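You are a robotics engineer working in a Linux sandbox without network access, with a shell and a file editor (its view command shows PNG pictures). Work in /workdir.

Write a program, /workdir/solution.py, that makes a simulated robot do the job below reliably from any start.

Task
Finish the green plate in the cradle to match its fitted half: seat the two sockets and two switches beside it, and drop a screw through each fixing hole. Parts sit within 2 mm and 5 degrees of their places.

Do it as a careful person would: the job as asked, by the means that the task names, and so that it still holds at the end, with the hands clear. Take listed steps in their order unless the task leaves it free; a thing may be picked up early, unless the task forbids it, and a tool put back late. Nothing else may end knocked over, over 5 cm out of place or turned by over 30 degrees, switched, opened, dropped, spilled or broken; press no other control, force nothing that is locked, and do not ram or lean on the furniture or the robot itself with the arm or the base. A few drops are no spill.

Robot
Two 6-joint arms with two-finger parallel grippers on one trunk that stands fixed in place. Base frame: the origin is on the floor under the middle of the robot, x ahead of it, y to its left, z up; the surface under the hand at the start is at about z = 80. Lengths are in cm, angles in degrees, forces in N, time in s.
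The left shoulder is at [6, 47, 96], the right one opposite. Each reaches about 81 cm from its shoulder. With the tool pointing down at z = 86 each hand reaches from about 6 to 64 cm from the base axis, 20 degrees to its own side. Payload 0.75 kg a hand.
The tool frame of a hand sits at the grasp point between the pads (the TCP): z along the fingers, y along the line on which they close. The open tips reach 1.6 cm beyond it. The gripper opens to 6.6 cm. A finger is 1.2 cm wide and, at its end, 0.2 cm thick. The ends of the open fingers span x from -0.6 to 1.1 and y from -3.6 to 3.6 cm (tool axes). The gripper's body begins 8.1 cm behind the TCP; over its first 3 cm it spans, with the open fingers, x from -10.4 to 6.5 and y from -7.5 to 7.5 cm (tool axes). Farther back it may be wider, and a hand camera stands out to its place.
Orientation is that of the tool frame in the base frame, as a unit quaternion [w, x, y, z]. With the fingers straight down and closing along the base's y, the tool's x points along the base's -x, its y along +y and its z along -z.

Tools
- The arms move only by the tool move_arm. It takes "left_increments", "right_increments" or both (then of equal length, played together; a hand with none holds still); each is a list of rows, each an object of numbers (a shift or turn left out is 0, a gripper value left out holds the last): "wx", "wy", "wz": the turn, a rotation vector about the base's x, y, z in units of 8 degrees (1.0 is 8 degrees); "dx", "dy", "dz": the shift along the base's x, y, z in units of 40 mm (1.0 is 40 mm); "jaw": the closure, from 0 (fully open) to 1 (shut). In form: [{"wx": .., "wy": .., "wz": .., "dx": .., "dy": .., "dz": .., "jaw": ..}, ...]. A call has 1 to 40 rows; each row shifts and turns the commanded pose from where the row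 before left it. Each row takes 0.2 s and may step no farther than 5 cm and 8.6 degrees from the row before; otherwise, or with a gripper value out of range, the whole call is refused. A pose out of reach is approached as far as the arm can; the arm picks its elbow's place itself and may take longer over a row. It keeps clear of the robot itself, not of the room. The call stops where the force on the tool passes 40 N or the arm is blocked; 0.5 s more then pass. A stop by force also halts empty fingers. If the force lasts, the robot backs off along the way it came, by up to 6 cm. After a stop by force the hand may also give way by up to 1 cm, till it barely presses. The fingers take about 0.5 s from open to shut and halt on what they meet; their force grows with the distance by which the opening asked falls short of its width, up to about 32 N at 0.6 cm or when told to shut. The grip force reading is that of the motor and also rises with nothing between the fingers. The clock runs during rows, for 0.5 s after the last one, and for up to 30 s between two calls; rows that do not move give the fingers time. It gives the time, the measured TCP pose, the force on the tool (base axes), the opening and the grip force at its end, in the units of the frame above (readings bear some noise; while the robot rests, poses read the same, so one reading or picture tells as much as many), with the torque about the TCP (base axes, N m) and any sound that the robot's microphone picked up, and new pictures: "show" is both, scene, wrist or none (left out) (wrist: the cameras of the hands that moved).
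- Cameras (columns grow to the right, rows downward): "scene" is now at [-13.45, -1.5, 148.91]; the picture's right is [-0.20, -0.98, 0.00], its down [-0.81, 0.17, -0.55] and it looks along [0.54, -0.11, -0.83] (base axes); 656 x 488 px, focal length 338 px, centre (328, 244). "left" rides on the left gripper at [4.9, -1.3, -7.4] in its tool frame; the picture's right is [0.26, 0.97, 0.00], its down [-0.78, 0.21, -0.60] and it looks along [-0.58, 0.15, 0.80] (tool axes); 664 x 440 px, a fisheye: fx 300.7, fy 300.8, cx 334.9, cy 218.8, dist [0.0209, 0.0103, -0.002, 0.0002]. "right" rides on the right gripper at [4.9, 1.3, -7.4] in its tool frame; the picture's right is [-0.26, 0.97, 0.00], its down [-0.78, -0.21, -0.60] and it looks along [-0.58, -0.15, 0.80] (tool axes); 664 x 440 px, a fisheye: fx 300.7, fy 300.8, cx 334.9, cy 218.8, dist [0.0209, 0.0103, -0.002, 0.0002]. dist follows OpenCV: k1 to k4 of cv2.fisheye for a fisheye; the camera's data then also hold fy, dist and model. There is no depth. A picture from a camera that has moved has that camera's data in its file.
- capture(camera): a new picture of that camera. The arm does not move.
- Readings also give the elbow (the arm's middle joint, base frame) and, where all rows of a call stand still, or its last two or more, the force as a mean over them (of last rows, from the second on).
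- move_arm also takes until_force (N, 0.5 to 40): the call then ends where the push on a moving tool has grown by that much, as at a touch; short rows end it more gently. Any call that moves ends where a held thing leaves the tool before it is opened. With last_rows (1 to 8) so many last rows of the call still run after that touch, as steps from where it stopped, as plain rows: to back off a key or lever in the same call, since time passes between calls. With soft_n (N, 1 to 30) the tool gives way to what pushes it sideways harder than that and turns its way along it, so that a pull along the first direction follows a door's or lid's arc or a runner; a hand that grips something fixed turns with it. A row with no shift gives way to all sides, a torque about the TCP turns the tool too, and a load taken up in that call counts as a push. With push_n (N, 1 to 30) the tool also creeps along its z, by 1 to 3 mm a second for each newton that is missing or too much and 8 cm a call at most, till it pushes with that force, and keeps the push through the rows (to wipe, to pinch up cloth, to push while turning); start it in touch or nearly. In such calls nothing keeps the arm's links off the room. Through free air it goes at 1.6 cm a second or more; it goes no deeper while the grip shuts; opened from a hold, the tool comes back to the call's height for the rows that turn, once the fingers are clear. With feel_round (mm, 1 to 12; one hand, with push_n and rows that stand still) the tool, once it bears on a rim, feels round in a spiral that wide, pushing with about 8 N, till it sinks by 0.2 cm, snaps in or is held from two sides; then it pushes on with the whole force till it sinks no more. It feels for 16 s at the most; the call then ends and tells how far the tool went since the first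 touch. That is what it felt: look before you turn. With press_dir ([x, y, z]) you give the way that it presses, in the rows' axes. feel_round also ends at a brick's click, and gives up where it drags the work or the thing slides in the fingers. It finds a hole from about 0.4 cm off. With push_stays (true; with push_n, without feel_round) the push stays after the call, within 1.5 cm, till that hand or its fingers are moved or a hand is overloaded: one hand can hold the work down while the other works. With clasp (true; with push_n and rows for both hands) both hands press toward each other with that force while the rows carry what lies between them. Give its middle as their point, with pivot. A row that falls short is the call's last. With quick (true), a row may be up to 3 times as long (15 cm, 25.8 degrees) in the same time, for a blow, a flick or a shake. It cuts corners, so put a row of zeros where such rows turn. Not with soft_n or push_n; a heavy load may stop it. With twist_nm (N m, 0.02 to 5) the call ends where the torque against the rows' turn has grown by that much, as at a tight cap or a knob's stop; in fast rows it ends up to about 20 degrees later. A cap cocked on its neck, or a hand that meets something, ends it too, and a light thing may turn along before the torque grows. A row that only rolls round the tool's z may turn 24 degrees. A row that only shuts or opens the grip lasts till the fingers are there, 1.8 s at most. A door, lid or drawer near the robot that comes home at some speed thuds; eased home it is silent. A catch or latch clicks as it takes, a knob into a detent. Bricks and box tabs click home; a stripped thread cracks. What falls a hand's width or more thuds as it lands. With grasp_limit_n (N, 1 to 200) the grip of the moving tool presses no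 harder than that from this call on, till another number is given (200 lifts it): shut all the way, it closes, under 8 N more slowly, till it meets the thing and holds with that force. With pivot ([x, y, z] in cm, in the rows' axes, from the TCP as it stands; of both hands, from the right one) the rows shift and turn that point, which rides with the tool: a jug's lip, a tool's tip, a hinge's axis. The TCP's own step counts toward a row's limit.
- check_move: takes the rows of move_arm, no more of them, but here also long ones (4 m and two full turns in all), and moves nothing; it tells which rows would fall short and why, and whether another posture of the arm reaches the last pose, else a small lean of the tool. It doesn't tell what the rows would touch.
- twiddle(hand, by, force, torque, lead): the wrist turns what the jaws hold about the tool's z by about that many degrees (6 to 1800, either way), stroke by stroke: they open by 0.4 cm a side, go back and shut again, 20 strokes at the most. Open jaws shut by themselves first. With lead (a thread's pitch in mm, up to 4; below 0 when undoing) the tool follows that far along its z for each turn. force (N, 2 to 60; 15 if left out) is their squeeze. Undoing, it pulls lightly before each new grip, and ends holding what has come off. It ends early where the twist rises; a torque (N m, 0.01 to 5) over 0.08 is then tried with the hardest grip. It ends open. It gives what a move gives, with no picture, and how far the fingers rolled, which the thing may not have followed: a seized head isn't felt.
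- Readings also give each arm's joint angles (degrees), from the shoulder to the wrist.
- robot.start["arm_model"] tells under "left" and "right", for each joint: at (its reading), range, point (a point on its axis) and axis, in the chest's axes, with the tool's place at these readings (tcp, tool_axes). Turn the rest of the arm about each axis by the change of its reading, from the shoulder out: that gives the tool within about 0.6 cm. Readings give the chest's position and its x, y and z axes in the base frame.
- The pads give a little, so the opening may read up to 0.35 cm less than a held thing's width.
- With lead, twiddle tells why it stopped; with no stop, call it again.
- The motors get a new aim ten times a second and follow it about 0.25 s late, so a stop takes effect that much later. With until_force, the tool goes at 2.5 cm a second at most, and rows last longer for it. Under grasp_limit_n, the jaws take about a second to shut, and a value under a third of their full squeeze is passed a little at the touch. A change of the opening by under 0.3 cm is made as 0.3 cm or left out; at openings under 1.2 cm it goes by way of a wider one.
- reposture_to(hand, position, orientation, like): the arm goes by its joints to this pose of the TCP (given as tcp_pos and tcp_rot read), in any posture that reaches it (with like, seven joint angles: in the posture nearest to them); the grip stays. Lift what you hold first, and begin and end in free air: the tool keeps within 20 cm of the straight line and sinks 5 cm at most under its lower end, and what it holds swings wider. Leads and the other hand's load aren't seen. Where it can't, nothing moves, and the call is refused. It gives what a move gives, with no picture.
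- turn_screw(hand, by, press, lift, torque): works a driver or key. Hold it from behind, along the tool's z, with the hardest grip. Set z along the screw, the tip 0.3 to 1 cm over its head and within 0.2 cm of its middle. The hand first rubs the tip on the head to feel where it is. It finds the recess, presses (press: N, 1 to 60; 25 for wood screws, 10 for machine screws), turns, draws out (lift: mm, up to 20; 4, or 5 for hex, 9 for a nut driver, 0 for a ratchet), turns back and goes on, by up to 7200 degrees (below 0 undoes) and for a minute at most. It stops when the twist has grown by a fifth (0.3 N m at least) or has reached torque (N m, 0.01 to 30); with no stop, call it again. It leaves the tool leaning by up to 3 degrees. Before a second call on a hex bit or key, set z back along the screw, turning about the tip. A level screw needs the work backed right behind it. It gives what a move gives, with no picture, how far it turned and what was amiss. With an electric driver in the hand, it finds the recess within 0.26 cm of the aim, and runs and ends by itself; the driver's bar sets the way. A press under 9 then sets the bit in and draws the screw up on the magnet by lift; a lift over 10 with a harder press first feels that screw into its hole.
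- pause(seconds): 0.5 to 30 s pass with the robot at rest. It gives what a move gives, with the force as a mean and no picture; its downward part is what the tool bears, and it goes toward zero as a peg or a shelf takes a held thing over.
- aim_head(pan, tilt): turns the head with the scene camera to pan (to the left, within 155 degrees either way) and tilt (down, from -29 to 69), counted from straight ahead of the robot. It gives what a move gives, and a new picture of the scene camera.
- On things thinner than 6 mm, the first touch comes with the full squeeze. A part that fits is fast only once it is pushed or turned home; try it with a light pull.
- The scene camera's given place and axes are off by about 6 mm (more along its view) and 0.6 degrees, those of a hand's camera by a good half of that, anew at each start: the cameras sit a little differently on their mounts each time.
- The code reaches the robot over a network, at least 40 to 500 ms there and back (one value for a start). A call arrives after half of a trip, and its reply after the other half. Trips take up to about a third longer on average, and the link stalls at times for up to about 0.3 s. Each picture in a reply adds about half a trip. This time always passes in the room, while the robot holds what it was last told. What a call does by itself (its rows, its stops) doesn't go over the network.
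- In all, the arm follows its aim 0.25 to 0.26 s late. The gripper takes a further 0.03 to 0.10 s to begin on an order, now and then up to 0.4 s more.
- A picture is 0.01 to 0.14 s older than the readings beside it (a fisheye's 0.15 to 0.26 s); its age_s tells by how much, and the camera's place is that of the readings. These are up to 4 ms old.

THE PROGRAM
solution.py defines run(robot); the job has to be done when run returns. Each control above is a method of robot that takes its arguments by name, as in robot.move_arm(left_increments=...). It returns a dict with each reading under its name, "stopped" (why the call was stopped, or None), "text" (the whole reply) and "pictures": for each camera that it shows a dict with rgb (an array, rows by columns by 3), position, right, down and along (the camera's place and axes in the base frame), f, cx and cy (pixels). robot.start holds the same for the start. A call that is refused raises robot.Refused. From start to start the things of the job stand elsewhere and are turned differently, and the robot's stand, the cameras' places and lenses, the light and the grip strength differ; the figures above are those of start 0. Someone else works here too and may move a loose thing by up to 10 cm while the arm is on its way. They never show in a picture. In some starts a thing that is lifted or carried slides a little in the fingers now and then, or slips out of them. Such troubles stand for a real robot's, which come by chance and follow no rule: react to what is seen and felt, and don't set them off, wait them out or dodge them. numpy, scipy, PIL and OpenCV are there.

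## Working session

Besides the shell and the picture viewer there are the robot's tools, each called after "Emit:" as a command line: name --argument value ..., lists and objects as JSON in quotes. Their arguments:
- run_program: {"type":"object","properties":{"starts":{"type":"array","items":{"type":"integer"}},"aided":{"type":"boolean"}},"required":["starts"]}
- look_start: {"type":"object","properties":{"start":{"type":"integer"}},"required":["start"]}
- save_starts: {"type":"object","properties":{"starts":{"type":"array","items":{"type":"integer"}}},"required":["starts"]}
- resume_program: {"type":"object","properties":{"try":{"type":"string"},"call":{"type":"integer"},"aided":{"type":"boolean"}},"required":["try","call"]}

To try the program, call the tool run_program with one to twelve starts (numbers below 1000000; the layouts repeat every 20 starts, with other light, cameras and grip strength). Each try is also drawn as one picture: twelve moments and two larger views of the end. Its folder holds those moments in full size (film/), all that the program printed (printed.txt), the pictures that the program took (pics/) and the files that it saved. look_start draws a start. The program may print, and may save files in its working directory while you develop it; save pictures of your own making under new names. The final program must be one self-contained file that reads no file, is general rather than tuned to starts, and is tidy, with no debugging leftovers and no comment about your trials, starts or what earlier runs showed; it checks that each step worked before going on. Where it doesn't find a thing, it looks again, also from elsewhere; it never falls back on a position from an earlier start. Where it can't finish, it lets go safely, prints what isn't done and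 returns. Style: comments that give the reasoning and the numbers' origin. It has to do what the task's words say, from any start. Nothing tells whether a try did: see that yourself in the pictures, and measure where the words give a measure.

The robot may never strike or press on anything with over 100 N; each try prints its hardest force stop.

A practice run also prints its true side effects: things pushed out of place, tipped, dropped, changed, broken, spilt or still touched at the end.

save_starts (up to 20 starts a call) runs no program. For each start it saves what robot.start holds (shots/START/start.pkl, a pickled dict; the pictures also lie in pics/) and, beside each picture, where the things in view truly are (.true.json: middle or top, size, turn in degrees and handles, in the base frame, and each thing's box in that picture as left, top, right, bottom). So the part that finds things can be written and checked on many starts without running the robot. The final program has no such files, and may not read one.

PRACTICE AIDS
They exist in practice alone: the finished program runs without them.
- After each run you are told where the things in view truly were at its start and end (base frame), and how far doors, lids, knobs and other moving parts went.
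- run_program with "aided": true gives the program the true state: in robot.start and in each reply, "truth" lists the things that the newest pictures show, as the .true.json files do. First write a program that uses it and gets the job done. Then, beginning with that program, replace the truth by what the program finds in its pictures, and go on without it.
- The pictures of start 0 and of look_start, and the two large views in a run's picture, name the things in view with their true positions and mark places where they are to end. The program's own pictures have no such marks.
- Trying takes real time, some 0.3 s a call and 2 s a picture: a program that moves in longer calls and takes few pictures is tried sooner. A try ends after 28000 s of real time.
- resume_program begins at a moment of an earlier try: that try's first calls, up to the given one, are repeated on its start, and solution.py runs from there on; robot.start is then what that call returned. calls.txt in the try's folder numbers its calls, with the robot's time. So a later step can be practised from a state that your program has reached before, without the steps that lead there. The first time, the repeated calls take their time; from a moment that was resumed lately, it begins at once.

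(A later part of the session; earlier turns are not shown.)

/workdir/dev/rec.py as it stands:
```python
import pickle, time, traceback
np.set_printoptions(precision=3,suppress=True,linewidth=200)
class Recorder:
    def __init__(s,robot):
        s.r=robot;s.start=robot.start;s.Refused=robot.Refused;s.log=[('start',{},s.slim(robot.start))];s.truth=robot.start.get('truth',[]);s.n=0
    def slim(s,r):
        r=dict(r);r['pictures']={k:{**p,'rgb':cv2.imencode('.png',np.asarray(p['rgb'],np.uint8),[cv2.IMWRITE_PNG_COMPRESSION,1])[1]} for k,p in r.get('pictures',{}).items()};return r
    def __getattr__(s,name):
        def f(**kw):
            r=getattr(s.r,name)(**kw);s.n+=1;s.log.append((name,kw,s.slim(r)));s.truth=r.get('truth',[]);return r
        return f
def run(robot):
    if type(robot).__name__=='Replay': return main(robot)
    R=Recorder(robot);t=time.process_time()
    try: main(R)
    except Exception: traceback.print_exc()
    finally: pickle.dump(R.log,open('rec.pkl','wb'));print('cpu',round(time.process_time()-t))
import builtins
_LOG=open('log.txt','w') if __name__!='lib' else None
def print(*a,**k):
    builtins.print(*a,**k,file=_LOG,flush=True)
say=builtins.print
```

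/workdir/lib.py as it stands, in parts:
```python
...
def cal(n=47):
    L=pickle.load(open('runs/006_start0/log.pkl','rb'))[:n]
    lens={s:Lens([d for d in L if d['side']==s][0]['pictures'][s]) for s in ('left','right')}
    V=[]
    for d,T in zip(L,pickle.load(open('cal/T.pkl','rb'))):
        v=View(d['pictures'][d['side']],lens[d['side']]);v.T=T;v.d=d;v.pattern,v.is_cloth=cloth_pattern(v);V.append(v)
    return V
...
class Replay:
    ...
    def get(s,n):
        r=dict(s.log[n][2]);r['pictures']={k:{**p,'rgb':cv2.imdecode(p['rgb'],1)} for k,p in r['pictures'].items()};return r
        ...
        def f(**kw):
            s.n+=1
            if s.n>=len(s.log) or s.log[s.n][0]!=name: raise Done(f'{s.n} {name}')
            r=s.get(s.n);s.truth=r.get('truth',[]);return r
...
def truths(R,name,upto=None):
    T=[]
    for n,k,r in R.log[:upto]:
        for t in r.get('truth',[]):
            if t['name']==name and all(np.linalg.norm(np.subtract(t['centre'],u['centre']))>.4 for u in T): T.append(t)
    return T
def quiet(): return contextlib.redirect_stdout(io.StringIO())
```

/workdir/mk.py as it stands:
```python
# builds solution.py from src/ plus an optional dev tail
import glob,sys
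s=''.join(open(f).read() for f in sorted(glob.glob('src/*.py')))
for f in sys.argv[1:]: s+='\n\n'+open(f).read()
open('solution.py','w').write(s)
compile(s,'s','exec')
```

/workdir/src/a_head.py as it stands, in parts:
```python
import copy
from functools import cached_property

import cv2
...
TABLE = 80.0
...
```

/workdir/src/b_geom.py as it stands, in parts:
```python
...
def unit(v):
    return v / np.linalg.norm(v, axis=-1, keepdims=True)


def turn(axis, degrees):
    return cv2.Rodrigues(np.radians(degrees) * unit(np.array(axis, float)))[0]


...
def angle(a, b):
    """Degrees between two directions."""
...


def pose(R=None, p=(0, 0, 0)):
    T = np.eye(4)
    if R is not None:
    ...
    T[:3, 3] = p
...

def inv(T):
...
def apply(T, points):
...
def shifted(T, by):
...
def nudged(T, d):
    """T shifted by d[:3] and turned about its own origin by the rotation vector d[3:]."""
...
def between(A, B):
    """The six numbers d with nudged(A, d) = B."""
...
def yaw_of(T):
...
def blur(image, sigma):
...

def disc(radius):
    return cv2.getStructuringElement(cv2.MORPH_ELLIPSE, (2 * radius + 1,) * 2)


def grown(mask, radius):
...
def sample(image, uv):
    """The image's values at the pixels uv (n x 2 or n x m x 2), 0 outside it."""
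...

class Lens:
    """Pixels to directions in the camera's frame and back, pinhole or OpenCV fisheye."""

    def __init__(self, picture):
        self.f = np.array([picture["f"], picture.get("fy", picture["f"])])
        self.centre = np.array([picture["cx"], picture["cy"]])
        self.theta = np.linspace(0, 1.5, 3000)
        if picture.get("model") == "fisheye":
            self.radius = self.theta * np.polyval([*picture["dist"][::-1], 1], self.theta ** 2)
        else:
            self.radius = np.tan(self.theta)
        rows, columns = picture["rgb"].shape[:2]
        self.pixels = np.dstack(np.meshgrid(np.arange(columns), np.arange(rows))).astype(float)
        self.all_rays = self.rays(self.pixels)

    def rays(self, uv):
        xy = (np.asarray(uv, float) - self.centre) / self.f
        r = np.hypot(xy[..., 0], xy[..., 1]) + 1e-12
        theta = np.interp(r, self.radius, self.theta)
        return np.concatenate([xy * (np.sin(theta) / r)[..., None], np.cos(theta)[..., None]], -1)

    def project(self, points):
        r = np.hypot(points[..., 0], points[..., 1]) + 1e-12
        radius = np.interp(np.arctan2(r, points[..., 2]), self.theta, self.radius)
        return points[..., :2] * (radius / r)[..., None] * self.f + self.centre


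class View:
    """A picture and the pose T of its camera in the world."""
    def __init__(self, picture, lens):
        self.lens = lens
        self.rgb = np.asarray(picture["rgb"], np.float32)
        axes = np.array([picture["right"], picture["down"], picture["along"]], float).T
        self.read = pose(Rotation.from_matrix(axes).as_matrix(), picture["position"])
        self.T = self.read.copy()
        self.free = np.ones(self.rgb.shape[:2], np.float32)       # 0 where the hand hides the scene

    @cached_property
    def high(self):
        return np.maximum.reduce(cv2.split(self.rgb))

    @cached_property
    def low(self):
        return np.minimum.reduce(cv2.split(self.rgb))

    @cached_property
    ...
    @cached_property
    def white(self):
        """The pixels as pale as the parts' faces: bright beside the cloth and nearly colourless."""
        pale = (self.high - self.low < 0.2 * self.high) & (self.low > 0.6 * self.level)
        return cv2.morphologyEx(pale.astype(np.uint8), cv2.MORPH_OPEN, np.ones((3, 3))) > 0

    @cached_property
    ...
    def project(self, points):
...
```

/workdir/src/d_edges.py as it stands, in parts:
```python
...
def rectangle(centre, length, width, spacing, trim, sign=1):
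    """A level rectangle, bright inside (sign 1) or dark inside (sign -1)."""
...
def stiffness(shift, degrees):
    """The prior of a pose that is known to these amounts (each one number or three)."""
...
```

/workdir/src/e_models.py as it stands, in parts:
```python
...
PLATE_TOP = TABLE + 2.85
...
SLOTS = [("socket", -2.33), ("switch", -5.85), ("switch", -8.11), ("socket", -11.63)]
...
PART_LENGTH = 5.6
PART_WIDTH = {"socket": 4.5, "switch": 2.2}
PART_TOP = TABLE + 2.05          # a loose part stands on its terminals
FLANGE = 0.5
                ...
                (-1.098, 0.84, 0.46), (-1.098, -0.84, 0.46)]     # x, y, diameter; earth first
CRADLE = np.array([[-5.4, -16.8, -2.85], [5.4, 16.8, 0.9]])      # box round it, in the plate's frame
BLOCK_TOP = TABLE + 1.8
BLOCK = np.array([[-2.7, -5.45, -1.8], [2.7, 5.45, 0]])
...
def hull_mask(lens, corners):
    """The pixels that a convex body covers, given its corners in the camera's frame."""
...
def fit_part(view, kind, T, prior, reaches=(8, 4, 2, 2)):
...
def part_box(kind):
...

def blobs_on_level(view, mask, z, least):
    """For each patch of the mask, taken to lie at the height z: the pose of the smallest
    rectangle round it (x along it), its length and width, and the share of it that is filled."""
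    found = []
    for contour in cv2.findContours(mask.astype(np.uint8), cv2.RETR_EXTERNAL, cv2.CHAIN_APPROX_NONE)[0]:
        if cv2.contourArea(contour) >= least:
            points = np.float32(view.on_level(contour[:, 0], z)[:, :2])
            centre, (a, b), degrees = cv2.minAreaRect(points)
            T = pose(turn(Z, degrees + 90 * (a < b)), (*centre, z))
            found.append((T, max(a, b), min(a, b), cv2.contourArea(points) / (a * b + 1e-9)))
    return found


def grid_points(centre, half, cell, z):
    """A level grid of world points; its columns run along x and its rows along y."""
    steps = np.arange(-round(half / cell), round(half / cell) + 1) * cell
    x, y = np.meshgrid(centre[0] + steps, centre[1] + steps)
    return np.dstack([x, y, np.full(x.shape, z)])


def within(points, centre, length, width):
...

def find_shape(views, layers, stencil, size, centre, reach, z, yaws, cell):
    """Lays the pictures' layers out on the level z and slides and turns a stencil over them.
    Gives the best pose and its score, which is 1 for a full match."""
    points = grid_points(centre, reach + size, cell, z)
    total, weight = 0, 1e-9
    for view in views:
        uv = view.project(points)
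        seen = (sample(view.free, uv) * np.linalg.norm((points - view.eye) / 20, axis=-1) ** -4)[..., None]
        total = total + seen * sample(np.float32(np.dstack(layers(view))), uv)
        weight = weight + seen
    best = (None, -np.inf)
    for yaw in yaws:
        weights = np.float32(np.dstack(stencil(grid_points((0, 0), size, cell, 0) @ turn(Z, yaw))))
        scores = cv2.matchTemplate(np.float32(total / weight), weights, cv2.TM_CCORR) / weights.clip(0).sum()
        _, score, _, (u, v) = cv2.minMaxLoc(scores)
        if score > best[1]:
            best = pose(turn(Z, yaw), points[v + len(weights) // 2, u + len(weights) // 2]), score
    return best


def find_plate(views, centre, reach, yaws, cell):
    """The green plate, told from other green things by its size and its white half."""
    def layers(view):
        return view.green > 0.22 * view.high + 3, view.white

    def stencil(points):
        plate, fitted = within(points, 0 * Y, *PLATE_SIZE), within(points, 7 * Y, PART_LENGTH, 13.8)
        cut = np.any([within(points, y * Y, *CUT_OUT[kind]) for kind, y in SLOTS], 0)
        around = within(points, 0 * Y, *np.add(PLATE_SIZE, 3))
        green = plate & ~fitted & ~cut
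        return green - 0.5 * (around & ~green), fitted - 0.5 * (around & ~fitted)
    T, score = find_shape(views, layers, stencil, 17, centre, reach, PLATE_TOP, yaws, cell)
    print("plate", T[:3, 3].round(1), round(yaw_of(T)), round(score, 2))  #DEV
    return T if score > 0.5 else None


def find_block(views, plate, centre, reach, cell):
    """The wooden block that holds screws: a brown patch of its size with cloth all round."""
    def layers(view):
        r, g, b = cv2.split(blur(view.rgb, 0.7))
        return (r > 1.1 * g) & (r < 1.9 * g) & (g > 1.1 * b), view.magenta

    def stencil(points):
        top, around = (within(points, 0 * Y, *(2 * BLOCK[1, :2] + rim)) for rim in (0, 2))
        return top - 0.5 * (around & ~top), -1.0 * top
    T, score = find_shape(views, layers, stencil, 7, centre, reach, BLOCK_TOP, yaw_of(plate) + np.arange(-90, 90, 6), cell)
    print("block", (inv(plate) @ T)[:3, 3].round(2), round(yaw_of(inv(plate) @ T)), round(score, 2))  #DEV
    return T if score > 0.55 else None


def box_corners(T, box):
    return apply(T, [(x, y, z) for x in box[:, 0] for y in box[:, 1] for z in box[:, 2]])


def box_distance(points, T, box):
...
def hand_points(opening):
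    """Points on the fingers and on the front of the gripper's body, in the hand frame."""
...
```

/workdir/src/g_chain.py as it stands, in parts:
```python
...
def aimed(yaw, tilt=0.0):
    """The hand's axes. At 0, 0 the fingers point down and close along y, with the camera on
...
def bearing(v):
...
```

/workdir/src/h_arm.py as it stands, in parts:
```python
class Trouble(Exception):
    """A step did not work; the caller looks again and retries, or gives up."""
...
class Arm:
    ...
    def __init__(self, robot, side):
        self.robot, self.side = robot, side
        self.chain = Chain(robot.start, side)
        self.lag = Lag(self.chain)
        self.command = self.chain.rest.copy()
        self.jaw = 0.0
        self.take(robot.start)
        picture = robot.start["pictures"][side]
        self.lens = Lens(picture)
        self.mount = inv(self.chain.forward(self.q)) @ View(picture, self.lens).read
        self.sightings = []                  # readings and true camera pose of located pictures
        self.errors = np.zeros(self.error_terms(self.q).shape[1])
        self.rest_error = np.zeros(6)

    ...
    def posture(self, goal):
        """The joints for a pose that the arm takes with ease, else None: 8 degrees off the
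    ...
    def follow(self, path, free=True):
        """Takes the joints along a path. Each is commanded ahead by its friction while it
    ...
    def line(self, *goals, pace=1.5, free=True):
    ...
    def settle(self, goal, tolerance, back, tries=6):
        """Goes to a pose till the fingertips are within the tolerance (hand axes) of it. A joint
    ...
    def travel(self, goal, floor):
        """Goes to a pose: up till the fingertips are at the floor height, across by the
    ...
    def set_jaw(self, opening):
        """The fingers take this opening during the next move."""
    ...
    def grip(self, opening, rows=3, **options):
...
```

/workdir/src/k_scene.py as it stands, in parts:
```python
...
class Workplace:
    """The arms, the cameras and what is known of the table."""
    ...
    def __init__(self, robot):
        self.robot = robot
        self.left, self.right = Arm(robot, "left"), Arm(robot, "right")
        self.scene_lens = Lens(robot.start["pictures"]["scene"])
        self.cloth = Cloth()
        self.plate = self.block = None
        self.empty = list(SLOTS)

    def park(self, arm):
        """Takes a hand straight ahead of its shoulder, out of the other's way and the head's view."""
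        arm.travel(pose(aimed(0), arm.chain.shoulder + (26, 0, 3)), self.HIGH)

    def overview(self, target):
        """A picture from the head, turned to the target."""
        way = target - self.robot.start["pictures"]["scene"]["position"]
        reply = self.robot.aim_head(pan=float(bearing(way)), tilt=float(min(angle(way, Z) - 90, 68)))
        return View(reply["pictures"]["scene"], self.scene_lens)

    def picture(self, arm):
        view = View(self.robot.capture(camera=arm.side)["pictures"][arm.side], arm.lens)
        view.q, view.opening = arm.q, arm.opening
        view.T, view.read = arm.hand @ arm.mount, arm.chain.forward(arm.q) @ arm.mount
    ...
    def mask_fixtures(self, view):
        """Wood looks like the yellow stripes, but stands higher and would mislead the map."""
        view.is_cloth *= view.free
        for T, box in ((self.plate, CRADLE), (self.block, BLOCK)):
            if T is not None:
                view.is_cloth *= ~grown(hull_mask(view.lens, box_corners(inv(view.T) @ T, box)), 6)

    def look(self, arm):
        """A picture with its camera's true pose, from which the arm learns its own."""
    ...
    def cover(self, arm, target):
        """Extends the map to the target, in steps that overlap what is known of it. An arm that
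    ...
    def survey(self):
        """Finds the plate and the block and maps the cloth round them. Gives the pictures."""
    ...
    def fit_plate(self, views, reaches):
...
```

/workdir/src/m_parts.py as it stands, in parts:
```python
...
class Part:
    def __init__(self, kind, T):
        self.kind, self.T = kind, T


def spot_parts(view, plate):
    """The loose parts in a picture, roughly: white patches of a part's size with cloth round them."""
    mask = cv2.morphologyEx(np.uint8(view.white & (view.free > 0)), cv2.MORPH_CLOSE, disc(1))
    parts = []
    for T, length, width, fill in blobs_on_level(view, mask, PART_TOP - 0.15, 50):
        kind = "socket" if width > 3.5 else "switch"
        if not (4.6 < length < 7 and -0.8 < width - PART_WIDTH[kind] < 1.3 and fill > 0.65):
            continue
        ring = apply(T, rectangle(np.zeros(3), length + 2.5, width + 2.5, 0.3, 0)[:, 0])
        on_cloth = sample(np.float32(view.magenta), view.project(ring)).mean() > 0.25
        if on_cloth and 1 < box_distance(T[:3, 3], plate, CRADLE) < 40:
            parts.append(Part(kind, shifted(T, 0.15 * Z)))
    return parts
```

View /workdir/m.png

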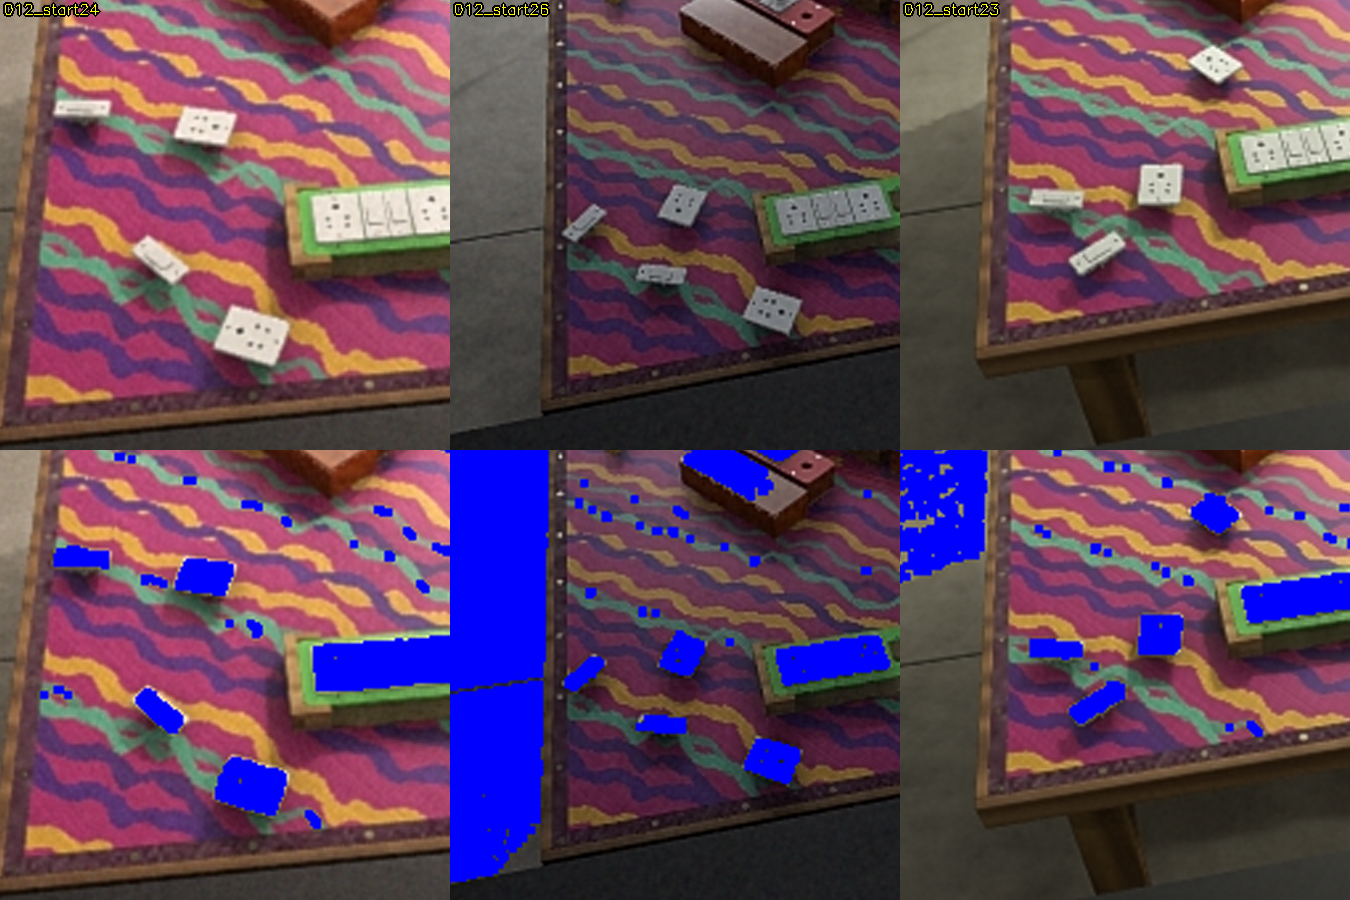

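```bash
cd /workdir && python3 - <<'E'
s=open('/workdir/src/b_geom.py').read()
s=s.replace('''        return cv2.morphologyEx(pale.astype''','''        pale &= self.low > 0.68 * cv2.dilate(blur(self.low * pale, 1), disc(5))
        return cv2.morphologyEx(pale.astype''')
open('/workdir/src/b_geom.py','w').write(s)
s=open('/workdir/src/k_scene.py').read()
s=s.replace('''        self.empty = list(SLOTS)
''','''        self.empty = list(SLOTS)
        self.loose = []                      # the loose things known to lie about

    def clearance(self, T, opening, but=None):
        """The room that a hand at T has from the table and all on it: the least of the fingers'
        distance and the gripper body's less 1 cm, as the body's shape is known only roughly."""
        fingers, body = (apply(T, points) for points in hand_points(opening))
        boxes = [(self.plate, CRADLE), (self.plate, ROW), (self.block, BLOCK)]
        boxes += [(thing.T, thing.box) for thing in self.loose if thing is not but]
        room = min(fingers[:, 2].min() - TABLE + 0.5, body[:, 2].min() - TABLE - 1)
        for at, box in boxes:
            if at is not None:
                room = min(room, box_distance(fingers, at, box).min(), box_distance(body, at, box).min() - 1)
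        return room
''')
s=s.replace('''        arm.travel(pose(aimed(0), arm.chain.shoulder + (26, 0, 3)), self.HIGH)
''','''        goal = pose(aimed(0), arm.chain.shoulder + (26, 0, 3))
        if np.abs(between(arm.hand, goal) * [1, 1, 1, 20, 20, 20]).max() > 4:
            arm.travel(goal, self.HIGH)
''')
s=s.replace("((self.plate, CRADLE), (self.block, BLOCK))","((self.plate, CRADLE + [0 * Z, 0.6 * Z]), (self.block, BLOCK))")
open('/workdir/src/k_scene.py','w').write(s)
s=open('/workdir/src/e_models.py').read()
s=s.replace("[5.4, 16.8, 0.9]])      # box round it, in the plate's frame\n","[5.4, 16.8, 0.2]])      # box round it, in the plate's frame\nROW = np.array([[-2.8, -13.9, 0], [2.8, 13.9, FLANGE]])          # and round the seated parts\n")
open('/workdir/src/e_models.py','w').write(s)
s=open('/workdir/src/m_parts.py').read()
s=s.replace('''        self.kind, self.T = kind, T
''','''        self.kind, self.T, self.box = kind, T, part_box(kind)
        self.held = None                     # its pose in the hand frame
''')
s+='''

def stands_for(T, other):
    """T or T turned end for end, whichever is nearer to the other pose."""
    return T if T[:3, 0] @ other[:3, 0] > 0 else T @ pose(turn(Z, 180))


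class PartWork:
    """Seats the parts. Only the right arm reaches the slots, and only with the part held by
    its ends and the hand nearly upright; a part it cannot take so is first brought nearer."""

    def __init__(self, place):
        self.place = place
        self.scene = None

    def find(self):
        """The loose parts that are still wanted, by the head's camera, nearest first."""
        place = self.place
        place.park(place.left)
        place.park(place.right)
        for y in (12, -8, 30):
            self.scene = view = place.overview(apply(place.plate, y * Y))
            plate = find_plate([view], place.plate[:3, 3], 4, [yaw_of(place.plate)], 0.2)
            if plate is not None:
                view.T = shifted(view.T, (place.plate - plate)[:3, 3])
            parts = spot_parts(view, place.plate)
            place.loose = [thing for thing in place.loose if not isinstance(thing, Part)] + parts
            wanted = []
            for kind in PART_WIDTH:
                alike = sorted((part for part in parts if part.kind == kind),
                               key=lambda part: np.linalg.norm(part.T[:3, 3] - apply(place.plate, 15 * Y)))
                wanted += alike[:[slot[0] for slot in place.empty].count(kind)]
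            if wanted:
                return sorted(wanted, key=lambda part: np.linalg.norm(part.T[:3, 3] - place.right.chain.shoulder))
        raise Trouble("no loose part is in view")

    def seats(self, kind):
        """The next slot for this kind, and the poses that the part may have in it."""
        slot = next(slot for slot in self.place.empty if slot[0] == kind)
        return slot, [self.place.plate @ pose(turn(Z, yaw), (0, slot[1], FLANGE)) for yaw in (0, 180)]

    def choose_grasp(self, part, arms):
        """The arm, the hand's pose, and whether the part can go straight to its slot from there."""
        options = []
        for arm, side, tilt, lean in itertools.product(arms, (90, -90, 0, 180), (0, 12, -12, 24, -24, 34, -36, -46), (0, 9, -9)):
            R = aimed(yaw_of(part.T) + side, tilt) @ turn(X, lean)
            may_seat = arm is self.place.right and abs(side) == 90 and abs(tilt) <= 24 and lean == 0
            # For the slot the fingertips end just under the flange, else well under it.
            T = pose(R, apply(part.T, -FLANGE / 2 * Z) + R[:, 2] * (0.38 if may_seat else 0.6))
            stretch = np.linalg.norm(apply(T, -21.5 * Z) - arm.chain.shoulder)
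            cost = (abs(tilt) + 4 * abs(lean) + 100 * (not may_seat) + 8 * (abs(side) != 90) + 3 * max(stretch - 55, 0)
                    + 3 * R[:, 0] @ unit(T[:3, 3] - arm.chain.shoulder))
            if stretch < 61:
                options.append((cost, arm, T, may_seat))
        for _, arm, T, may_seat in sorted(options, key=lambda option: option[0]):
            if (self.place.clearance(T, arm.WIDE, part) > 0.4
                    and all(arm.posture(pose_) is not None for pose_ in (T, T @ pose(None, -5 * Z), shifted(T, 3 * Z)))):
                return arm, T, may_seat and all(arm.posture(shifted(seat @ inv(part.T) @ T, 4 * Z)) is not None
                                                for seat in self.seats(part.kind)[1])
        raise Trouble(f"no arm can take the {part.kind}")

    def measure(self, view, part):
        """Finds the part anew in a close picture; it may have been moved. Tells whether it is there."""
        near = [found.T for found in spot_parts(view, self.place.plate)
                if found.kind == part.kind and np.linalg.norm(found.T[:3, 3] - part.T[:3, 3]) < 12]
        near = sorted(near, key=lambda T: np.linalg.norm(T[:3, 3] - part.T[:3, 3]))[:1]
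        prior = stiffness((1, 1, 0.01), (0.1, 0.1, 10)) if view.located else stiffness((1, 1, 0.2), (1, 1, 10))
        fits = []
        for T in near + [part.T]:
            for yaw in (0, 90, 180, 270) if part.kind == "socket" else (0,):
                fits.append(fit_part(view, part.kind, T @ pose(turn(Z, yaw)), prior))
        T, share, count = max(fits, key=lambda fit: fit[2])
        print("  measure", part.kind, T[:3, 3].round(2), round(yaw_of(T), 1), round(share, 2), [f[2] for f in fits])  #DEV
        if share < 0.5 or count < 50:
            return False
        part.T = T if part.kind == "socket" else stands_for(T, part.T)
        return True

    def pick(self, part):
        place = self.place
        arm, grasp, direct = self.choose_grasp(part, (place.right, place.left))
        print("pick", part.kind, arm.side, direct, (inv(part.T) @ grasp)[:3, :3].round(2).tolist())  #DEV
        if arm is place.left and not arm.sightings:
            place.cover(place.right, self.free_spots(part, arm)[0])
            place.park(place.right)
        place.cover(arm, part.T[:3, 3] - 2 * Z)
        arm.set_jaw(arm.WIDE)
        for _ in range(3):
            arm.travel(grasp @ pose(None, -5 * Z), PLATE_TOP + 3.5)
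            expected = part.T
            if not self.measure(place.look(arm), part):
                raise Trouble(f"the {part.kind} is not where it was seen")
            if np.abs(between(stands_for(part.T, expected), expected) * [1, 1, 1, 0, 0, 8]).max() < 1.5:
                break
            arm, grasp, direct = self.choose_grasp(part, [arm])
        else:
            raise Trouble(f"the {part.kind} does not lie still")
        grasp = inv(part.T) @ stands_for(part.T, expected) @ inv(expected) @ grasp
        arm.line(part.T @ grasp @ pose(None, -2 * Z))
        expected = part.T
        if not self.measure(place.look(arm), part) or np.abs(between(part.T, expected) * [1, 1, 1, 0, 0, 8]).max() > 0.8:
            raise Trouble(f"the {part.kind} has moved")
        arm.settle(part.T @ grasp @ pose(None, -1.3 * Z), (0.3, 0.2, 0.3), 0.7 * Z)
        arm.settle(part.T @ grasp, (0.2, 0.2, 0.1), 0.7 * Z)
        part.held = inv(arm.hand) @ part.T
        arm.grip(0, grasp_limit_n=200)
        width = PART_LENGTH if abs(part.held[1, 0]) > 0.7 else PART_WIDTH[part.kind]
        print("  gripped", arm.opening, width)  #DEV
        if not -0.6 < arm.opening - width < 0.3:
            raise Trouble(f"the fingers missed the {part.kind}")
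        arm.holds = part
        arm.line(shifted(arm.hand, 1.5 * Z), pace=0.7)
        self.check_hold(arm, part)
        return arm, direct

    def check_hold(self, arm, part):
        """Measures how the part sits in the fingers now, as it may have slid. Gives the picture."""
        view = self.place.look(arm)
        hand = view.T @ inv(arm.mount)
        close = copy.copy(view)
        close.T = arm.mount
        prior = stiffness((0.1, 0.1, 0.05), (0.5, 1, 1))
        fits = [fit_part(close, part.kind, part.held, prior, (6, 3, 2))]
        if fits[0][1] < 0.7:
            for x, z, pitch in itertools.product((-0.5, 0, 0.5), (-0.3, 0.3), (-0.25, 0, 0.25)):
                fits.append(fit_part(close, part.kind, nudged(part.held, [x, 0, z, 0, pitch, 0]), prior, (10, 5, 3, 2)))
        held, share, count = max(fits, key=lambda fit: fit[2])
        print("  hold", held[:3, 3].round(2), "change", (between(part.held, held) * [1, 1, 1, 57, 57, 57]).round(2), round(share, 2), count, arm.opening)  #DEV
        if share < 0.45:
            raise Trouble(f"the {part.kind} has slipped")
        part.held = held
        view.free = view.free * ~grown(hull_mask(view.lens, box_corners(inv(view.T) @ hand @ held, part.box)), 3)
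        return view

    def free_spots(self, part, arm):
        """Bare places on the cloth where the right hand can take a part upright, the best first."""
        place = self.place
        spots = grid_points(apply(place.plate, 15 * Y), 24, 1.5, PART_TOP).reshape(-1, 3)
        ring = np.array([turn(Z, a) @ X * 4.5 + (TABLE - PART_TOP) * Z for a in range(0, 360, 30)])
        bright = self.scene.magenta & (self.scene.high > 0.6 * self.scene.level)
        table = cv2.morphologyEx(cv2.morphologyEx(np.uint8(bright), cv2.MORPH_OPEN, disc(1)), cv2.MORPH_CLOSE, disc(15))
        good = sample(table, self.scene.project(spots[:, None] + ring)).all(1)
        room = box_distance(spots, place.plate, CRADLE)
        for thing in place.loose:
            if thing is not part:
                room = np.minimum(room, box_distance(spots, thing.T, thing.box))
        right, own = (np.linalg.norm((spots - one.chain.shoulder)[:, :2], axis=1) for one in (place.right, arm))
        cost = (np.maximum(right - 52, 0) + np.maximum(own - 52, 0) + np.maximum(7 - room, 0)
                + 0.1 * np.linalg.norm(spots - part.T[:3, 3], axis=1))
        good &= (room > 4.8) & (right < 57)
        if not good.any():
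            raise Trouble("there is no room to set a part down")
        return spots[good][np.argsort(cost[good])]

    def bring_nearer(self, arm, part):
        place = self.place
        for spot in self.free_spots(part, arm)[:60]:
            swing = bearing(spot - arm.chain.shoulder) - bearing(part.T[:3, 3] - arm.chain.shoulder)
            for extra in (0, 30, -30, 60, -60, 90, -90):
                goal = pose(turn(Z, yaw_of(part.T) + swing + extra), spot)
                hand = goal @ inv(part.held)
                if place.clearance(hand, arm.WIDE, part) > 0.5 and arm.posture(shifted(hand, 5 * Z)) is not None:
                    print("  stage", spot.round(1), extra)  #DEV
                    arm.travel(shifted(hand, 1.5 * Z), PLATE_TOP + 3.2)
                    self.check_hold(arm, part)
                    arm.settle(shifted(goal @ inv(part.held), 0.5 * Z), (0.5, 0.5, 0.2), Z, 2)
                    arm.line(shifted(goal @ inv(part.held), -0.1 * Z), pace=0.2, free=False)
                    self.release(arm)
                    return
        raise Trouble(f"the {part.kind} cannot be brought nearer")

    @staticmethod
    def release(arm):
        arm.follow([arm.q], free=False)
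        arm.grip(arm.WIDE)
        arm.holds = None
        arm.line(arm.hand @ pose(None, -4 * Z))

    def seat(self, arm, part):
        """Lowers the part into its slot: the terminals first, which have room, then the body,
        which has 1 mm a side. The height at which the hand ends tells whether that went in."""
        place = self.place
        for attempt in range(6):
            slot, seats = self.seats(part.kind)
            turned = 0 if part.kind == "socket" else int((seats[0] @ inv(part.held))[:3, 0] @ place.plate[:3, 1] > 0)

            def over(height):
                return shifted(self.seats(part.kind)[1][turned], height * Z) @ inv(part.held)

            def offset():
                return apply(inv(self.seats(part.kind)[1][0]), (arm.hand @ part.held)[:3, 3])
            if attempt == 0:
                arm.travel(over(3.0), PLATE_TOP + 3.5)
            else:
                arm.line(shifted(arm.hand, (2.6 - offset()[2]) * Z), pace=0.5, free=False)
            place.fit_plate([self.check_hold(arm, part)], (5, 3, 2))
            arm.settle(over(2.0), (0.12, 0.15, 0.25), 0.6 * Z)
            arm.settle(over(1.25), (0.06, 0.06, 0.15), 0.4 * Z, 8)
            arm.line(over(0.45), pace=0.15, free=False)
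            print("  body", offset().round(2))  #DEV
            if offset()[2] < 0.8:
                arm.line(over(0), pace=0.15, free=False)
                print("  down", offset().round(2))  #DEV
                if offset()[2] < 0.38:
                    break
        else:
            raise Trouble(f"the {part.kind} does not go into its slot")
        self.release(arm)
        place.empty.remove(slot)
        view = place.look(arm)
        T, share, _ = fit_part(view, part.kind, seats[0], stiffness(0.1, 1), (6, 3, 2))
        print("  seated", (between(seats[0], T) * [1, 1, 1, 57, 57, 57]).round(2), round(share, 2))  #DEV

    def step(self):
        part = self.find()[0]
        arm, direct = self.pick(part)
        if direct:
            self.seat(arm, part)
        else:
            self.bring_nearer(arm, part)
'''
open('/workdir/src/m_parts.py','w').write(s)
s=open('/workdir/src/a_head.py').read()
s=s.replace("import copy\n","import copy\nimport itertools\n")
open('/workdir/src/a_head.py','w').write(s)
s=open('/workdir/src/h_arm.py').read()
s=s.replace("        self.jaw = 0.0\n","        self.jaw = 0.0\n        self.holds = None\n")
open('/workdir/src/h_arm.py','w').write(s)
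E
cat > dev/t_parts.py <<'E'
def main(robot):
    global W,P
    W=Workplace(robot);W.survey();P=PartWork(W)
    for k in range(9):
        if W.empty: P.step()
    W.park(W.left)
E
cat > t.py <<'E'
from lib import *
for d in sorted(glob.glob('runs/012*/rec.pkl')):
    R=Replay(d.split('/')[1]);W=Workplace(R);t=time.time()
    W.plate=pose(None,(*truths(R,'half-fitted plate')[0]['centre'][:2],PLATE_TOP))
    p=R.get(len(R.log)-1)['pictures']['scene'];v=View(p,Lens(p))
    W.park=lambda a:0;W.overview=lambda t:v
    P=PartWork(W)
    with quiet(): parts=P.find()
    print(d,len(W.loose))
    for p in parts:
        try:
            arm,T,direct=P.choose_grasp(p,(W.right,W.left));g=inv(p.T)@T
            print('  ',p.kind,p.T[:2,3],arm.side,direct,'ends' if abs(g[0,1])>.7 else 'side',round(angle(T[:3,2],-Z)),'' if direct else P.free_spots(p,arm)[0])
        except Trouble as e: print('  ',p.T[:2,3],e)
        W.loose.remove(p)
    print(time.time()-t)
E
python3 t.py
```

```text
runs/012_start20/rec.pkl 4
   socket [27.326  9.22 ] right True ends 12 
   socket [53.364 -0.566] left False ends 36 [ 49.8  -14.5   82.05]
   switch [37.209 12.21 ] left False ends 0 [ 49.8  -14.5   82.05]
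   switch [51.331 18.71 ] left False ends 0 [ 49.8  -14.5   82.05]
0.17896771430969238
runs/012_start21/rec.pkl 4
   socket [27.327  8.874] left False ends 0 [27.3   4.5  82.05]
   switch [39.986 10.614] right True ends 24 
   switch [24.695 18.499] left False ends 0 [27.3   4.5  82.05]
   socket [56.114  3.294] left False side 36 [27.3   4.5  82.05]
0.21068453788757324
runs/012_start22/rec.pkl 5
   socket [26.577  8.276] right True ends 12 
   socket [36.412  5.503] right True ends 24 
   switch [34.267 14.208] left False ends 0 [28.8   1.   82.05]
   switch [31.173 20.639] left False ends 0 [28.8   1.   82.05]
0.16885805130004883
runs/012_start23/rec.pkl 4
   socket [45.943 -1.646] right True ends 12 
   switch [37.994  5.744] right True ends 12 
   socket [ 64.535 -10.429] right False side 36 [37.3  -5.5  82.05]
   switch [45.962  9.598] left False ends 0 [37.3   0.5  82.05]
0.16562509536743164
runs/012_start24/rec.pkl 3
   socket [26.723  0.62 ] right True ends 0 
   switch [35.823  8.705] left False ends 0 [30.3   4.   82.05]
   socket [52.8    3.809] left False ends 24 [30.3   4.   82.05]
0.14507150650024414
runs/012_start26/rec.pkl 3
   socket [26.084 -8.056] right True ends 0 
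   socket [43.573  0.305] right True ends 12 
   switch [43.384 12.721] left False ends 0 [28.8   0.5  82.05]
0.13742327690124512
runs/012_start28/rec.pkl 4
   socket [43.82  13.579] left False ends 0 [37.3  -5.5  82.05]
   socket [57.615 12.691] left False side 12 [37.3  -5.5  82.05]
   switch [42.416 25.358] left False ends 0 [37.3  -5.5  82.05]
   switch [68.379 14.738] left False ends 36 [37.3  -5.5  82.05]
0.15743565559387207
runs/012_start34/rec.pkl 2
   [33.505 15.847] there is no room to set a part down
   [44.126 16.953] there is no room to set a part down
0.10592293739318848
runs/012_start38/rec.pkl 4
   socket [36.227 12.738] left False ends 0 [ 51.3  -13.5   82.05]
   socket [51.997  9.972] left False side 12 [ 51.3  -13.5   82.05]
   switch [28.357 23.446] left False ends 0 [ 51.3  -13.5   82.05]
   switch [40.324 21.564] left False ends 0 [ 51.3  -13.5   82.05]
0.18360280990600586
```

```bash
cd /workdir && cat > ed.py <<'E'
def sub(f,old,new,n=1):
    f='/workdir/src/'+f+'.py' if '/' not in f else f
    s=open(f).read()
    assert s.count(old)>=1,('missing',f,old[:60])
    assert n==0 or s.count(old)==n,('count',s.count(old),old[:60])
    open(f,'w').write(s.replace(old,new))
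def cut(f,a,b,new):
    f='/workdir/src/'+f+'.py' if '/' not in f else f
    s=open(f).read();i=s.index(a);j=len(s) if b is None else s.index(b,i+1)
    open(f,'w').write(s[:i]+new+s[j:])
E
python3 - <<'E'
import sys;sys.path.insert(0,'/workdir')
from ed import *
cut('b_geom',"    def white(self)","    @cached_property",'''    def white(self):
        """How like the parts' faces each pixel is, 0 to 1: nearly colourless and bright beside the cloth."""
        return ramp(self.low / (self.high + 1), 0.62, 0.8) * ramp(self.low / self.level, 0.45, 0.75)

''')
sub('b_geom',"def disc(",'''def ramp(x, zero, one):
    return np.clip((x - zero) / (one - zero), 0, 1)


def disc(''')
cut('e_models',"def blobs_on_level","def grid_points","")
cut('e_models',"def find_shape","def find_plate",'''def find_shape(views, layers, stencil, size, centre, reach, z, yaws, cell, least):
    """Lays the pictures' layers out on the level z and slides and turns a stencil over them.
    Gives the matches that score at least so much of 1, best first, as (score, pose)."""
    points = grid_points(centre, reach + size, cell, z)
    total, weight = 0, 1e-9
    for view in views:
        uv = view.project(points)
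        seen = (sample(view.free, uv) * np.linalg.norm((points - view.eye) / 20, axis=-1) ** -4)[..., None]
        total = total + seen * np.dstack([sample(np.float32(layer), uv) for layer in layers(view)])
        weight = weight + seen
    best, best_yaw = -np.inf, 0
    for yaw in yaws:
        weights = np.float32(np.dstack(stencil(grid_points((0, 0), size, cell, 0) @ turn(Z, yaw))))
        scores = cv2.matchTemplate(np.float32(total / weight), weights, cv2.TM_CCORR) / weights.clip(0).sum()
        best, best_yaw = np.maximum(best, scores), np.where(scores > best, yaw, best_yaw)
    rim = len(weights) // 2
    return [(best[v, u], pose(turn(Z, best_yaw[v, u]), points[v + rim, u + rim]))
            for v, u in peaks(best, least, int(0.6 * rim))]


''')
sub('b_geom',"class Lens:",'''def peaks(scores, least, apart):
    """Row and column of the highest places of a map, best first, at least so far apart."""
    scores, found = np.array(scores, np.float32), []
    while scores.max() > least:
        v, u = np.unravel_index(np.argmax(scores), scores.shape)
        found.append((v, u))
        cv2.circle(scores, (int(u), int(v)), apart, float(least) - 1, -1)
    return found


class Lens:''')
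cut('e_models',"    T, score = find_shape(views, layers, stencil, 17","def find_block",'''    found = find_shape(views, layers, stencil, 17, centre, reach, PLATE_TOP, yaws, cell, 0.5)
    print("plate", [(round(s, 2), T[:2, 3]) for s, T in found])  #DEV
    return found[0][1] if found else None


''')
cut('e_models',"    T, score = find_shape(views, layers, stencil, 7","def box_corners",'''    found = find_shape(views, layers, stencil, 7, centre, reach, BLOCK_TOP, yaw_of(plate) + np.arange(-90, 90, 6), cell, 0.55)
    print("block", [(round(s, 2), (inv(plate) @ T)[:2, 3]) for s, T in found])  #DEV
    return found[0][1] if found else None


''')
cut('m_parts',"def spot_parts","def stands_for",'''def spot_parts(view, plate, centre, reach):
    """The loose parts in a picture, roughly: white patches of a part's shape with cloth round them."""
    found = []
    for kind, width in PART_WIDTH.items():
        def stencil(points):
            face, around = (within(points, 0 * X, PART_LENGTH + rim, width + rim) for rim in (0, 1.8))
            return [face - 0.7 * face.sum() * (around & ~face) / (around & ~face).sum()]
        found += [(score, kind, T) for score, T in find_shape([view], lambda view: [view.white], stencil, 4.6, centre,
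                                                              reach, PART_TOP, range(0, 180, 6), 0.2, 0.5)]
    parts = []
    for score, kind, T in sorted(found, key=lambda match: -match[0]):
        ring = view.project(apply(T, rectangle(np.zeros(3), PART_LENGTH + 3, PART_WIDTH[kind] + 3, 0.3, 0)[:, 0]))
        on_cloth = sample(view.magenta * view.free, ring).sum() > 0.2 * sample(view.free, ring).sum()
        if on_cloth and all(box_distance(T[:3, 3], at, box) > 0.6
                            for at, box in [(plate, CRADLE)] + [(part.T, part.box) for part in parts]):
            parts.append(Part(kind, T))
            parts[-1].score = score  #DEV
    return parts


''')
sub('m_parts',"parts = spot_parts(view, place.plate)","parts = spot_parts(view, place.plate, apply(place.plate, (0, y + 8, 0)), 30)")
cut('m_parts',"        near = [found.T for found","        near = sorted",'''        near = [found.T for found in spot_parts(view, self.place.plate, part.T[:3, 3], 11) if found.kind == part.kind]
''')
sub('m_parts',"24, 1.5, PART_TOP","24, 1.0, PART_TOP")
sub('m_parts',"@ X * 4.5 +","@ X * 2.5 +")
sub('m_parts',"(room > 4.8)","(room > 4.5)")
E
sed -i "s/print(d,len(W.loose))/print(d,np.array([p.score for p in W.loose]))/; /print(time.time()-t)/d" t.py; python3 t.py
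```

```text
runs/012_start20/rec.pkl [0.872 0.857 0.768 0.729 0.629 0.6   0.599 0.591 0.589 0.579 0.554 0.539 0.519 0.503 0.501]
   socket [27.2  9.2] right True ends 12 
   socket [53.  -0.4] left False ends 36 [27.8   0.   82.05]
   switch [37.  12.2] left False ends 0 [27.8   0.   82.05]
   switch [45.6 10.4] left False side 0 [27.8   0.   82.05]
runs/012_start21/rec.pkl [0.891 0.875 0.86  0.842 0.597 0.585 0.548 0.54  0.534 0.53  0.519 0.518 0.507]
   socket [27.2  8.8] right True ends 24 
   switch [ 53.4 -10. ] right True ends 12 
   switch [39.8 10.6] right True ends 24 
   socket [56.   3.4] left False side 36 [25.8   2.   82.05]
runs/012_start22/rec.pkl [0.889 0.874 0.872 0.817 0.59  0.58  0.527]
   switch [ 54.4 -20.4] right True ends 0 
   socket [26.4  8.2] right True ends 12 
   socket [36.2  5.4] right True ends 24 
   switch [34. 14.] left False ends 0 [25.8   1.   82.05]
runs/012_start23/rec.pkl [0.892 0.83  0.819 0.803 0.645 0.641 0.636 0.63  0.611 0.608 0.606 0.603 0.588 0.587 0.564 0.553 0.536 0.531 0.512 0.51 ]
   socket [45.8 -1.6] right True ends 12 
   [ 62.8 -19. ] no arm can take the switch
   switch [55.  -3.6] right False side 24 [35.8  -5.   82.05]
   socket [ 64.4 -10.4] right False side 36 [35.8  -5.   82.05]
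runs/012_start24/rec.pkl [0.881 0.86  0.847 0.75  0.639 0.63  0.629 0.616 0.608 0.603 0.6   0.56  0.54  0.539 0.51  0.506]
   socket [26.6  0.6] right True ends 0 
   switch [45.8 -0.2] right False side 12 [25.8  -3.   82.05]
   switch [35.6  8.6] left False ends 0 [27.8   0.   82.05]
   socket [52.6  3.8] left False ends 24 [27.8   0.   82.05]
runs/012_start26/rec.pkl [0.865 0.842 0.75  0.631 0.593 0.58  0.576 0.574 0.565 0.543 0.539 0.513 0.504]
   socket [26. -8.] right True ends 0 
   [ 47.  -25.4] no arm can take the switch
   [ 50.4 -22.6] no arm can take the switch
   socket [43.4  0.4] right True ends 12 
runs/012_start28/rec.pkl [0.835 0.785 0.73  0.713 0.582 0.574 0.563 0.526 0.524 0.52  0.504 0.501]
   [ 56.8 -11. ] no arm can take the switch
   socket [43.8 13.6] left False ends 0 [35.8  -5.   82.05]
   [64.4 -3.6] no arm can take the switch
   socket [57.4 12.6] left False side 12 [35.8  -5.   82.05]
runs/012_start34/rec.pkl [0.878 0.868 0.857 0.811 0.605 0.58  0.571 0.566 0.538 0.536 0.535 0.533 0.504]
   [ 51.6 -11.2] no arm can take the switch
   [57.6 -5.8] no arm can take the switch
   socket [33.4 15.8] left False ends 0 [31.8  -2.   82.05]
   socket [44. 17.] left False ends 0 [31.8  -2.   82.05]
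runs/012_start38/rec.pkl [0.876 0.856 0.841 0.808 0.589 0.563 0.538 0.526 0.507]
   switch [ 54.4 -15.6] right False side 12 [ 25.8  -16.    82.05]
   socket [36.  12.6] left False ends 0 [25.8   2.   82.05]
   socket [51.8  9.8] left False side 12 [25.8   2.   82.05]
   switch [40.2 21.4] left False ends 0 [25.8   2.   82.05]
```

```bash
cd /workdir && cat > t2.py <<'E'
from lib import *
np.set_printoptions(precision=2)
for d in sorted(glob.glob('runs/012*/rec.pkl')):
    R=Replay(d.split('/')[1])
    plate=pose(None,(*truths(R,'half-fitted plate')[0]['centre'][:2],PLATE_TOP))
    p=R.get(len(R.log)-1)['pictures']['scene'];v=View(p,Lens(p))
    ps=spot_parts(v,plate,plate[:3,3]+20*Y,30)
    print(d[5:16],np.median(v.rgb[v.magenta],0),' '.join(str(np.median(sample(v.rgb,v.project(apply(p.T,grid_points((0,0),.8,.2,0).reshape(-1,3)*[3,1,1]))),0)/v.level) for p in ps[:7]))
    out=[]
    for n,(name,kw,r) in enumerate(R.log):
        if name=='capture' and n>24:
            p=R.get(n)['pictures']['right'];v=View(p,Lens(p));w=cv2.erode(np.uint8((v.white>.9)&(v.low>v.level*.8)),disc(5))>0
            out.append(f"{np.median(v.rgb[v.magenta],0)/v.level}{np.median(v.rgb[w],0)/v.level}")
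    print('     ',*out)
E
python3 t2.py
```

```text
012_start20 [166.  76. 130.] [1.28 1.35 1.38] [1.26 1.32 1.37] [1.32 1.38 1.42] [1.42 1.49 1.53] [0.95 1.06 1.07] [0.92 0.87 0.95] [0.91 0.86 0.94]
      [1.   0.39 0.74][1.32 1.34 1.35] [0.99 0.38 0.77][1.4  1.42 1.42] [1.   0.38 0.74][1.39 1.4  1.42] [1.   0.4  0.79][1.45 1.48 1.48]
012_start21 [144.  65.  95.] [1.35 1.33 1.24] [1.2  1.19 1.11] [1.53 1.52 1.42] [1.3  1.28 1.19] [1.07 1.16 1.03] [1.08 0.99 0.96] [1.   0.94 0.89]
      [1.   0.4  0.71][1.27 1.3  1.27] [1.   0.38 0.72][1.5  1.54 1.5 ] [1.   0.39 0.71][1.37 1.41 1.37] [1.   0.36 0.71][1.49 1.53 1.49]
012_start22 [140.  62. 102.] [1.21 1.23 1.23] [1.33 1.34 1.34] [1.26 1.28 1.28] [1.24 1.26 1.26] [1.03 1.16 1.11] [0.98 1.08 1.07] [0.96 0.92 0.97]
      [1.   0.39 0.74][1.33 1.33 1.33] [1.   0.39 0.77][1.42 1.42 1.43] [1.   0.38 0.72][1.41 1.41 1.42] [1.   0.38 0.75][1.42 1.42 1.42]
012_start23 [154.  71. 106.] [1.32 1.32 1.23] [1.27 1.27 1.19] [1.25 1.22 1.14] [1.48 1.47 1.39] [1.1  1.12 1.02] [1.   1.07 0.96] [0.91 0.98 0.91]
      [1.   0.41 0.71][1.23 1.23 1.22] [1.   0.38 0.68][1.26 1.27 1.24] [1.   0.39 0.69][1.32 1.33 1.31] [1.   0.42 0.78][1.48 1.48 1.41]
012_start24 [173.  73. 114.] [1.29 1.23 1.16] [1.3  1.25 1.17] [1.39 1.32 1.25] [1.29 1.24 1.17] [0.93 0.98 0.86] [0.85 0.97 0.85] [0.96 1.05 0.93]
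      [1.   0.4  0.74][1.29 1.3  1.3 ] [0.99 0.39 0.75][1.32 1.34 1.33] [1.   0.39 0.73][1.29 1.29 1.29] [1.   0.38 0.76][1.44 1.46 1.45]
012_start26 [91. 40. 67.] [1.35 1.39 1.42] [1.38 1.4  1.44] [1.41 1.45 1.49] [0.92 0.96 1.  ] [1.01 1.12 1.13] [0.91 0.95 0.98] [0.85 0.92 0.95]
      [0.99 0.43 0.79][1.33 1.34 1.34] [0.99 0.41 0.79][1.42 1.44 1.45] [1.   0.42 0.76][1.38 1.4  1.42] [1.   0.4  0.79][1.54 1.56 1.58]
012_start28 [135.  59. 103.] [1.41 1.46 1.5 ] [1.38 1.42 1.45] [1.41 1.46 1.49] [1.33 1.37 1.41] [0.83 0.93 0.95] [0.89 0.94 0.97] [0.92 0.81 0.9 ]
      [1.   0.39 0.73][1.08 1.08 1.07] [1.   0.39 0.75][1.15 1.16 1.16] [1.   0.38 0.73][1.18 1.18 1.18] [1.   0.37 0.73][1.16 1.16 1.15]
012_start34 [150.  68. 104.] [1.33 1.33 1.3 ] [1.22 1.21 1.19] [1.29 1.28 1.25] [1.29 1.3  1.27] [1.   1.02 1.  ] [0.88 0.97 0.93] [0.88 0.99 0.94]
      [1.   0.39 0.73][1.26 1.27 1.26] [1.   0.39 0.73][1.42 1.46 1.44] [1.   0.4  0.73][1.12 1.13 1.07] [1.   0.37 0.73][1.47 1.51 1.48]
012_start38 [151.  68. 117.] [1.2  1.23 1.26] [1.31 1.35 1.38] [1.25 1.28 1.3 ] [1.38 1.42 1.46] [0.99 1.05 1.09] [0.95 0.89 0.98] [0.92 0.85 0.94]
      [0.99 0.41 0.78][1.23 1.3  1.31] [1.   0.39 0.77][1.32 1.39 1.41] [1.   0.39 0.76][1.38 1.46 1.48] [1.   0.38 0.77][1.42 1.49 1.51]
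```

```bash
cd /workdir && python3 - <<'E'
import sys;sys.path.insert(0,'/workdir')
from ed import *
sub('b_geom',"        return ramp(self.low / (self.high + 1), 0.62, 0.8) * ramp(self.low / self.level, 0.45, 0.75)",
'''        near = (blur(self.high * self.magenta, 20) + 0.01 * self.level) / (blur(np.float32(self.magenta), 20) + 0.01)
        return ramp(self.low / (self.high + 1), 0.65, 0.82) * ramp(self.low / near, 0.65, 0.98)''')
sub('m_parts',"range(0, 180, 6), 0.2, 0.5)","range(0, 180, 6), 0.2, 0.45)")
sub('m_parts',"parts.append(Part(kind, T))\n            parts[-1].score = score  #DEV","parts.append(Part(kind, T, score))")
sub('m_parts',"def __init__(self, kind, T):\n        self.kind, self.T, self.box = kind, T, part_box(kind)","def __init__(self, kind, T, score):\n        self.kind, self.T, self.score, self.box = kind, T, score, part_box(kind)")
cut('m_parts',"            place.loose = [thing","            if wanted:",'''            parts.sort(key=lambda part: np.linalg.norm(part.T[:3, 3] - apply(place.plate, 20 * Y)) / 200 - part.score)
            wanted = []
            for kind in PART_WIDTH:
                wanted += [part for part in parts if part.kind == kind][:[slot[0] for slot in place.empty].count(kind)]
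            place.loose = [thing for thing in place.loose if not isinstance(thing, Part)] + wanted
''')
E
sed -i "s/print(d,np.array(\[p.score for p in W.loose\]))/print(d,np.array([p.score for p in spot_parts(v,W.plate,W.plate[:3,3]+20*Y,30)]))/" t.py; python3 t.py | grep runs; python3 mk.py dev/rec.py dev/t_parts.py
```

```text
runs/012_start20/rec.pkl [0.87  0.869 0.83  0.793 0.567 0.46 ]
runs/012_start21/rec.pkl [0.879 0.877 0.858 0.857]
runs/012_start22/rec.pkl [0.887 0.875 0.874 0.83  0.463]
runs/012_start23/rec.pkl [0.898 0.835 0.833 0.832 0.59  0.552 0.509 0.494 0.457]
runs/012_start24/rec.pkl [0.887 0.875 0.861 0.804 0.546 0.468]
runs/012_start26/rec.pkl [0.863 0.858 0.816 0.488 0.462 0.457 0.452]
runs/012_start28/rec.pkl [0.847 0.806 0.763 0.751 0.454]
runs/012_start34/rec.pkl [0.88  0.88  0.852 0.814 0.544 0.474 0.468]
runs/012_start38/rec.pkl [0.876 0.859 0.843 0.826 0.495]
```

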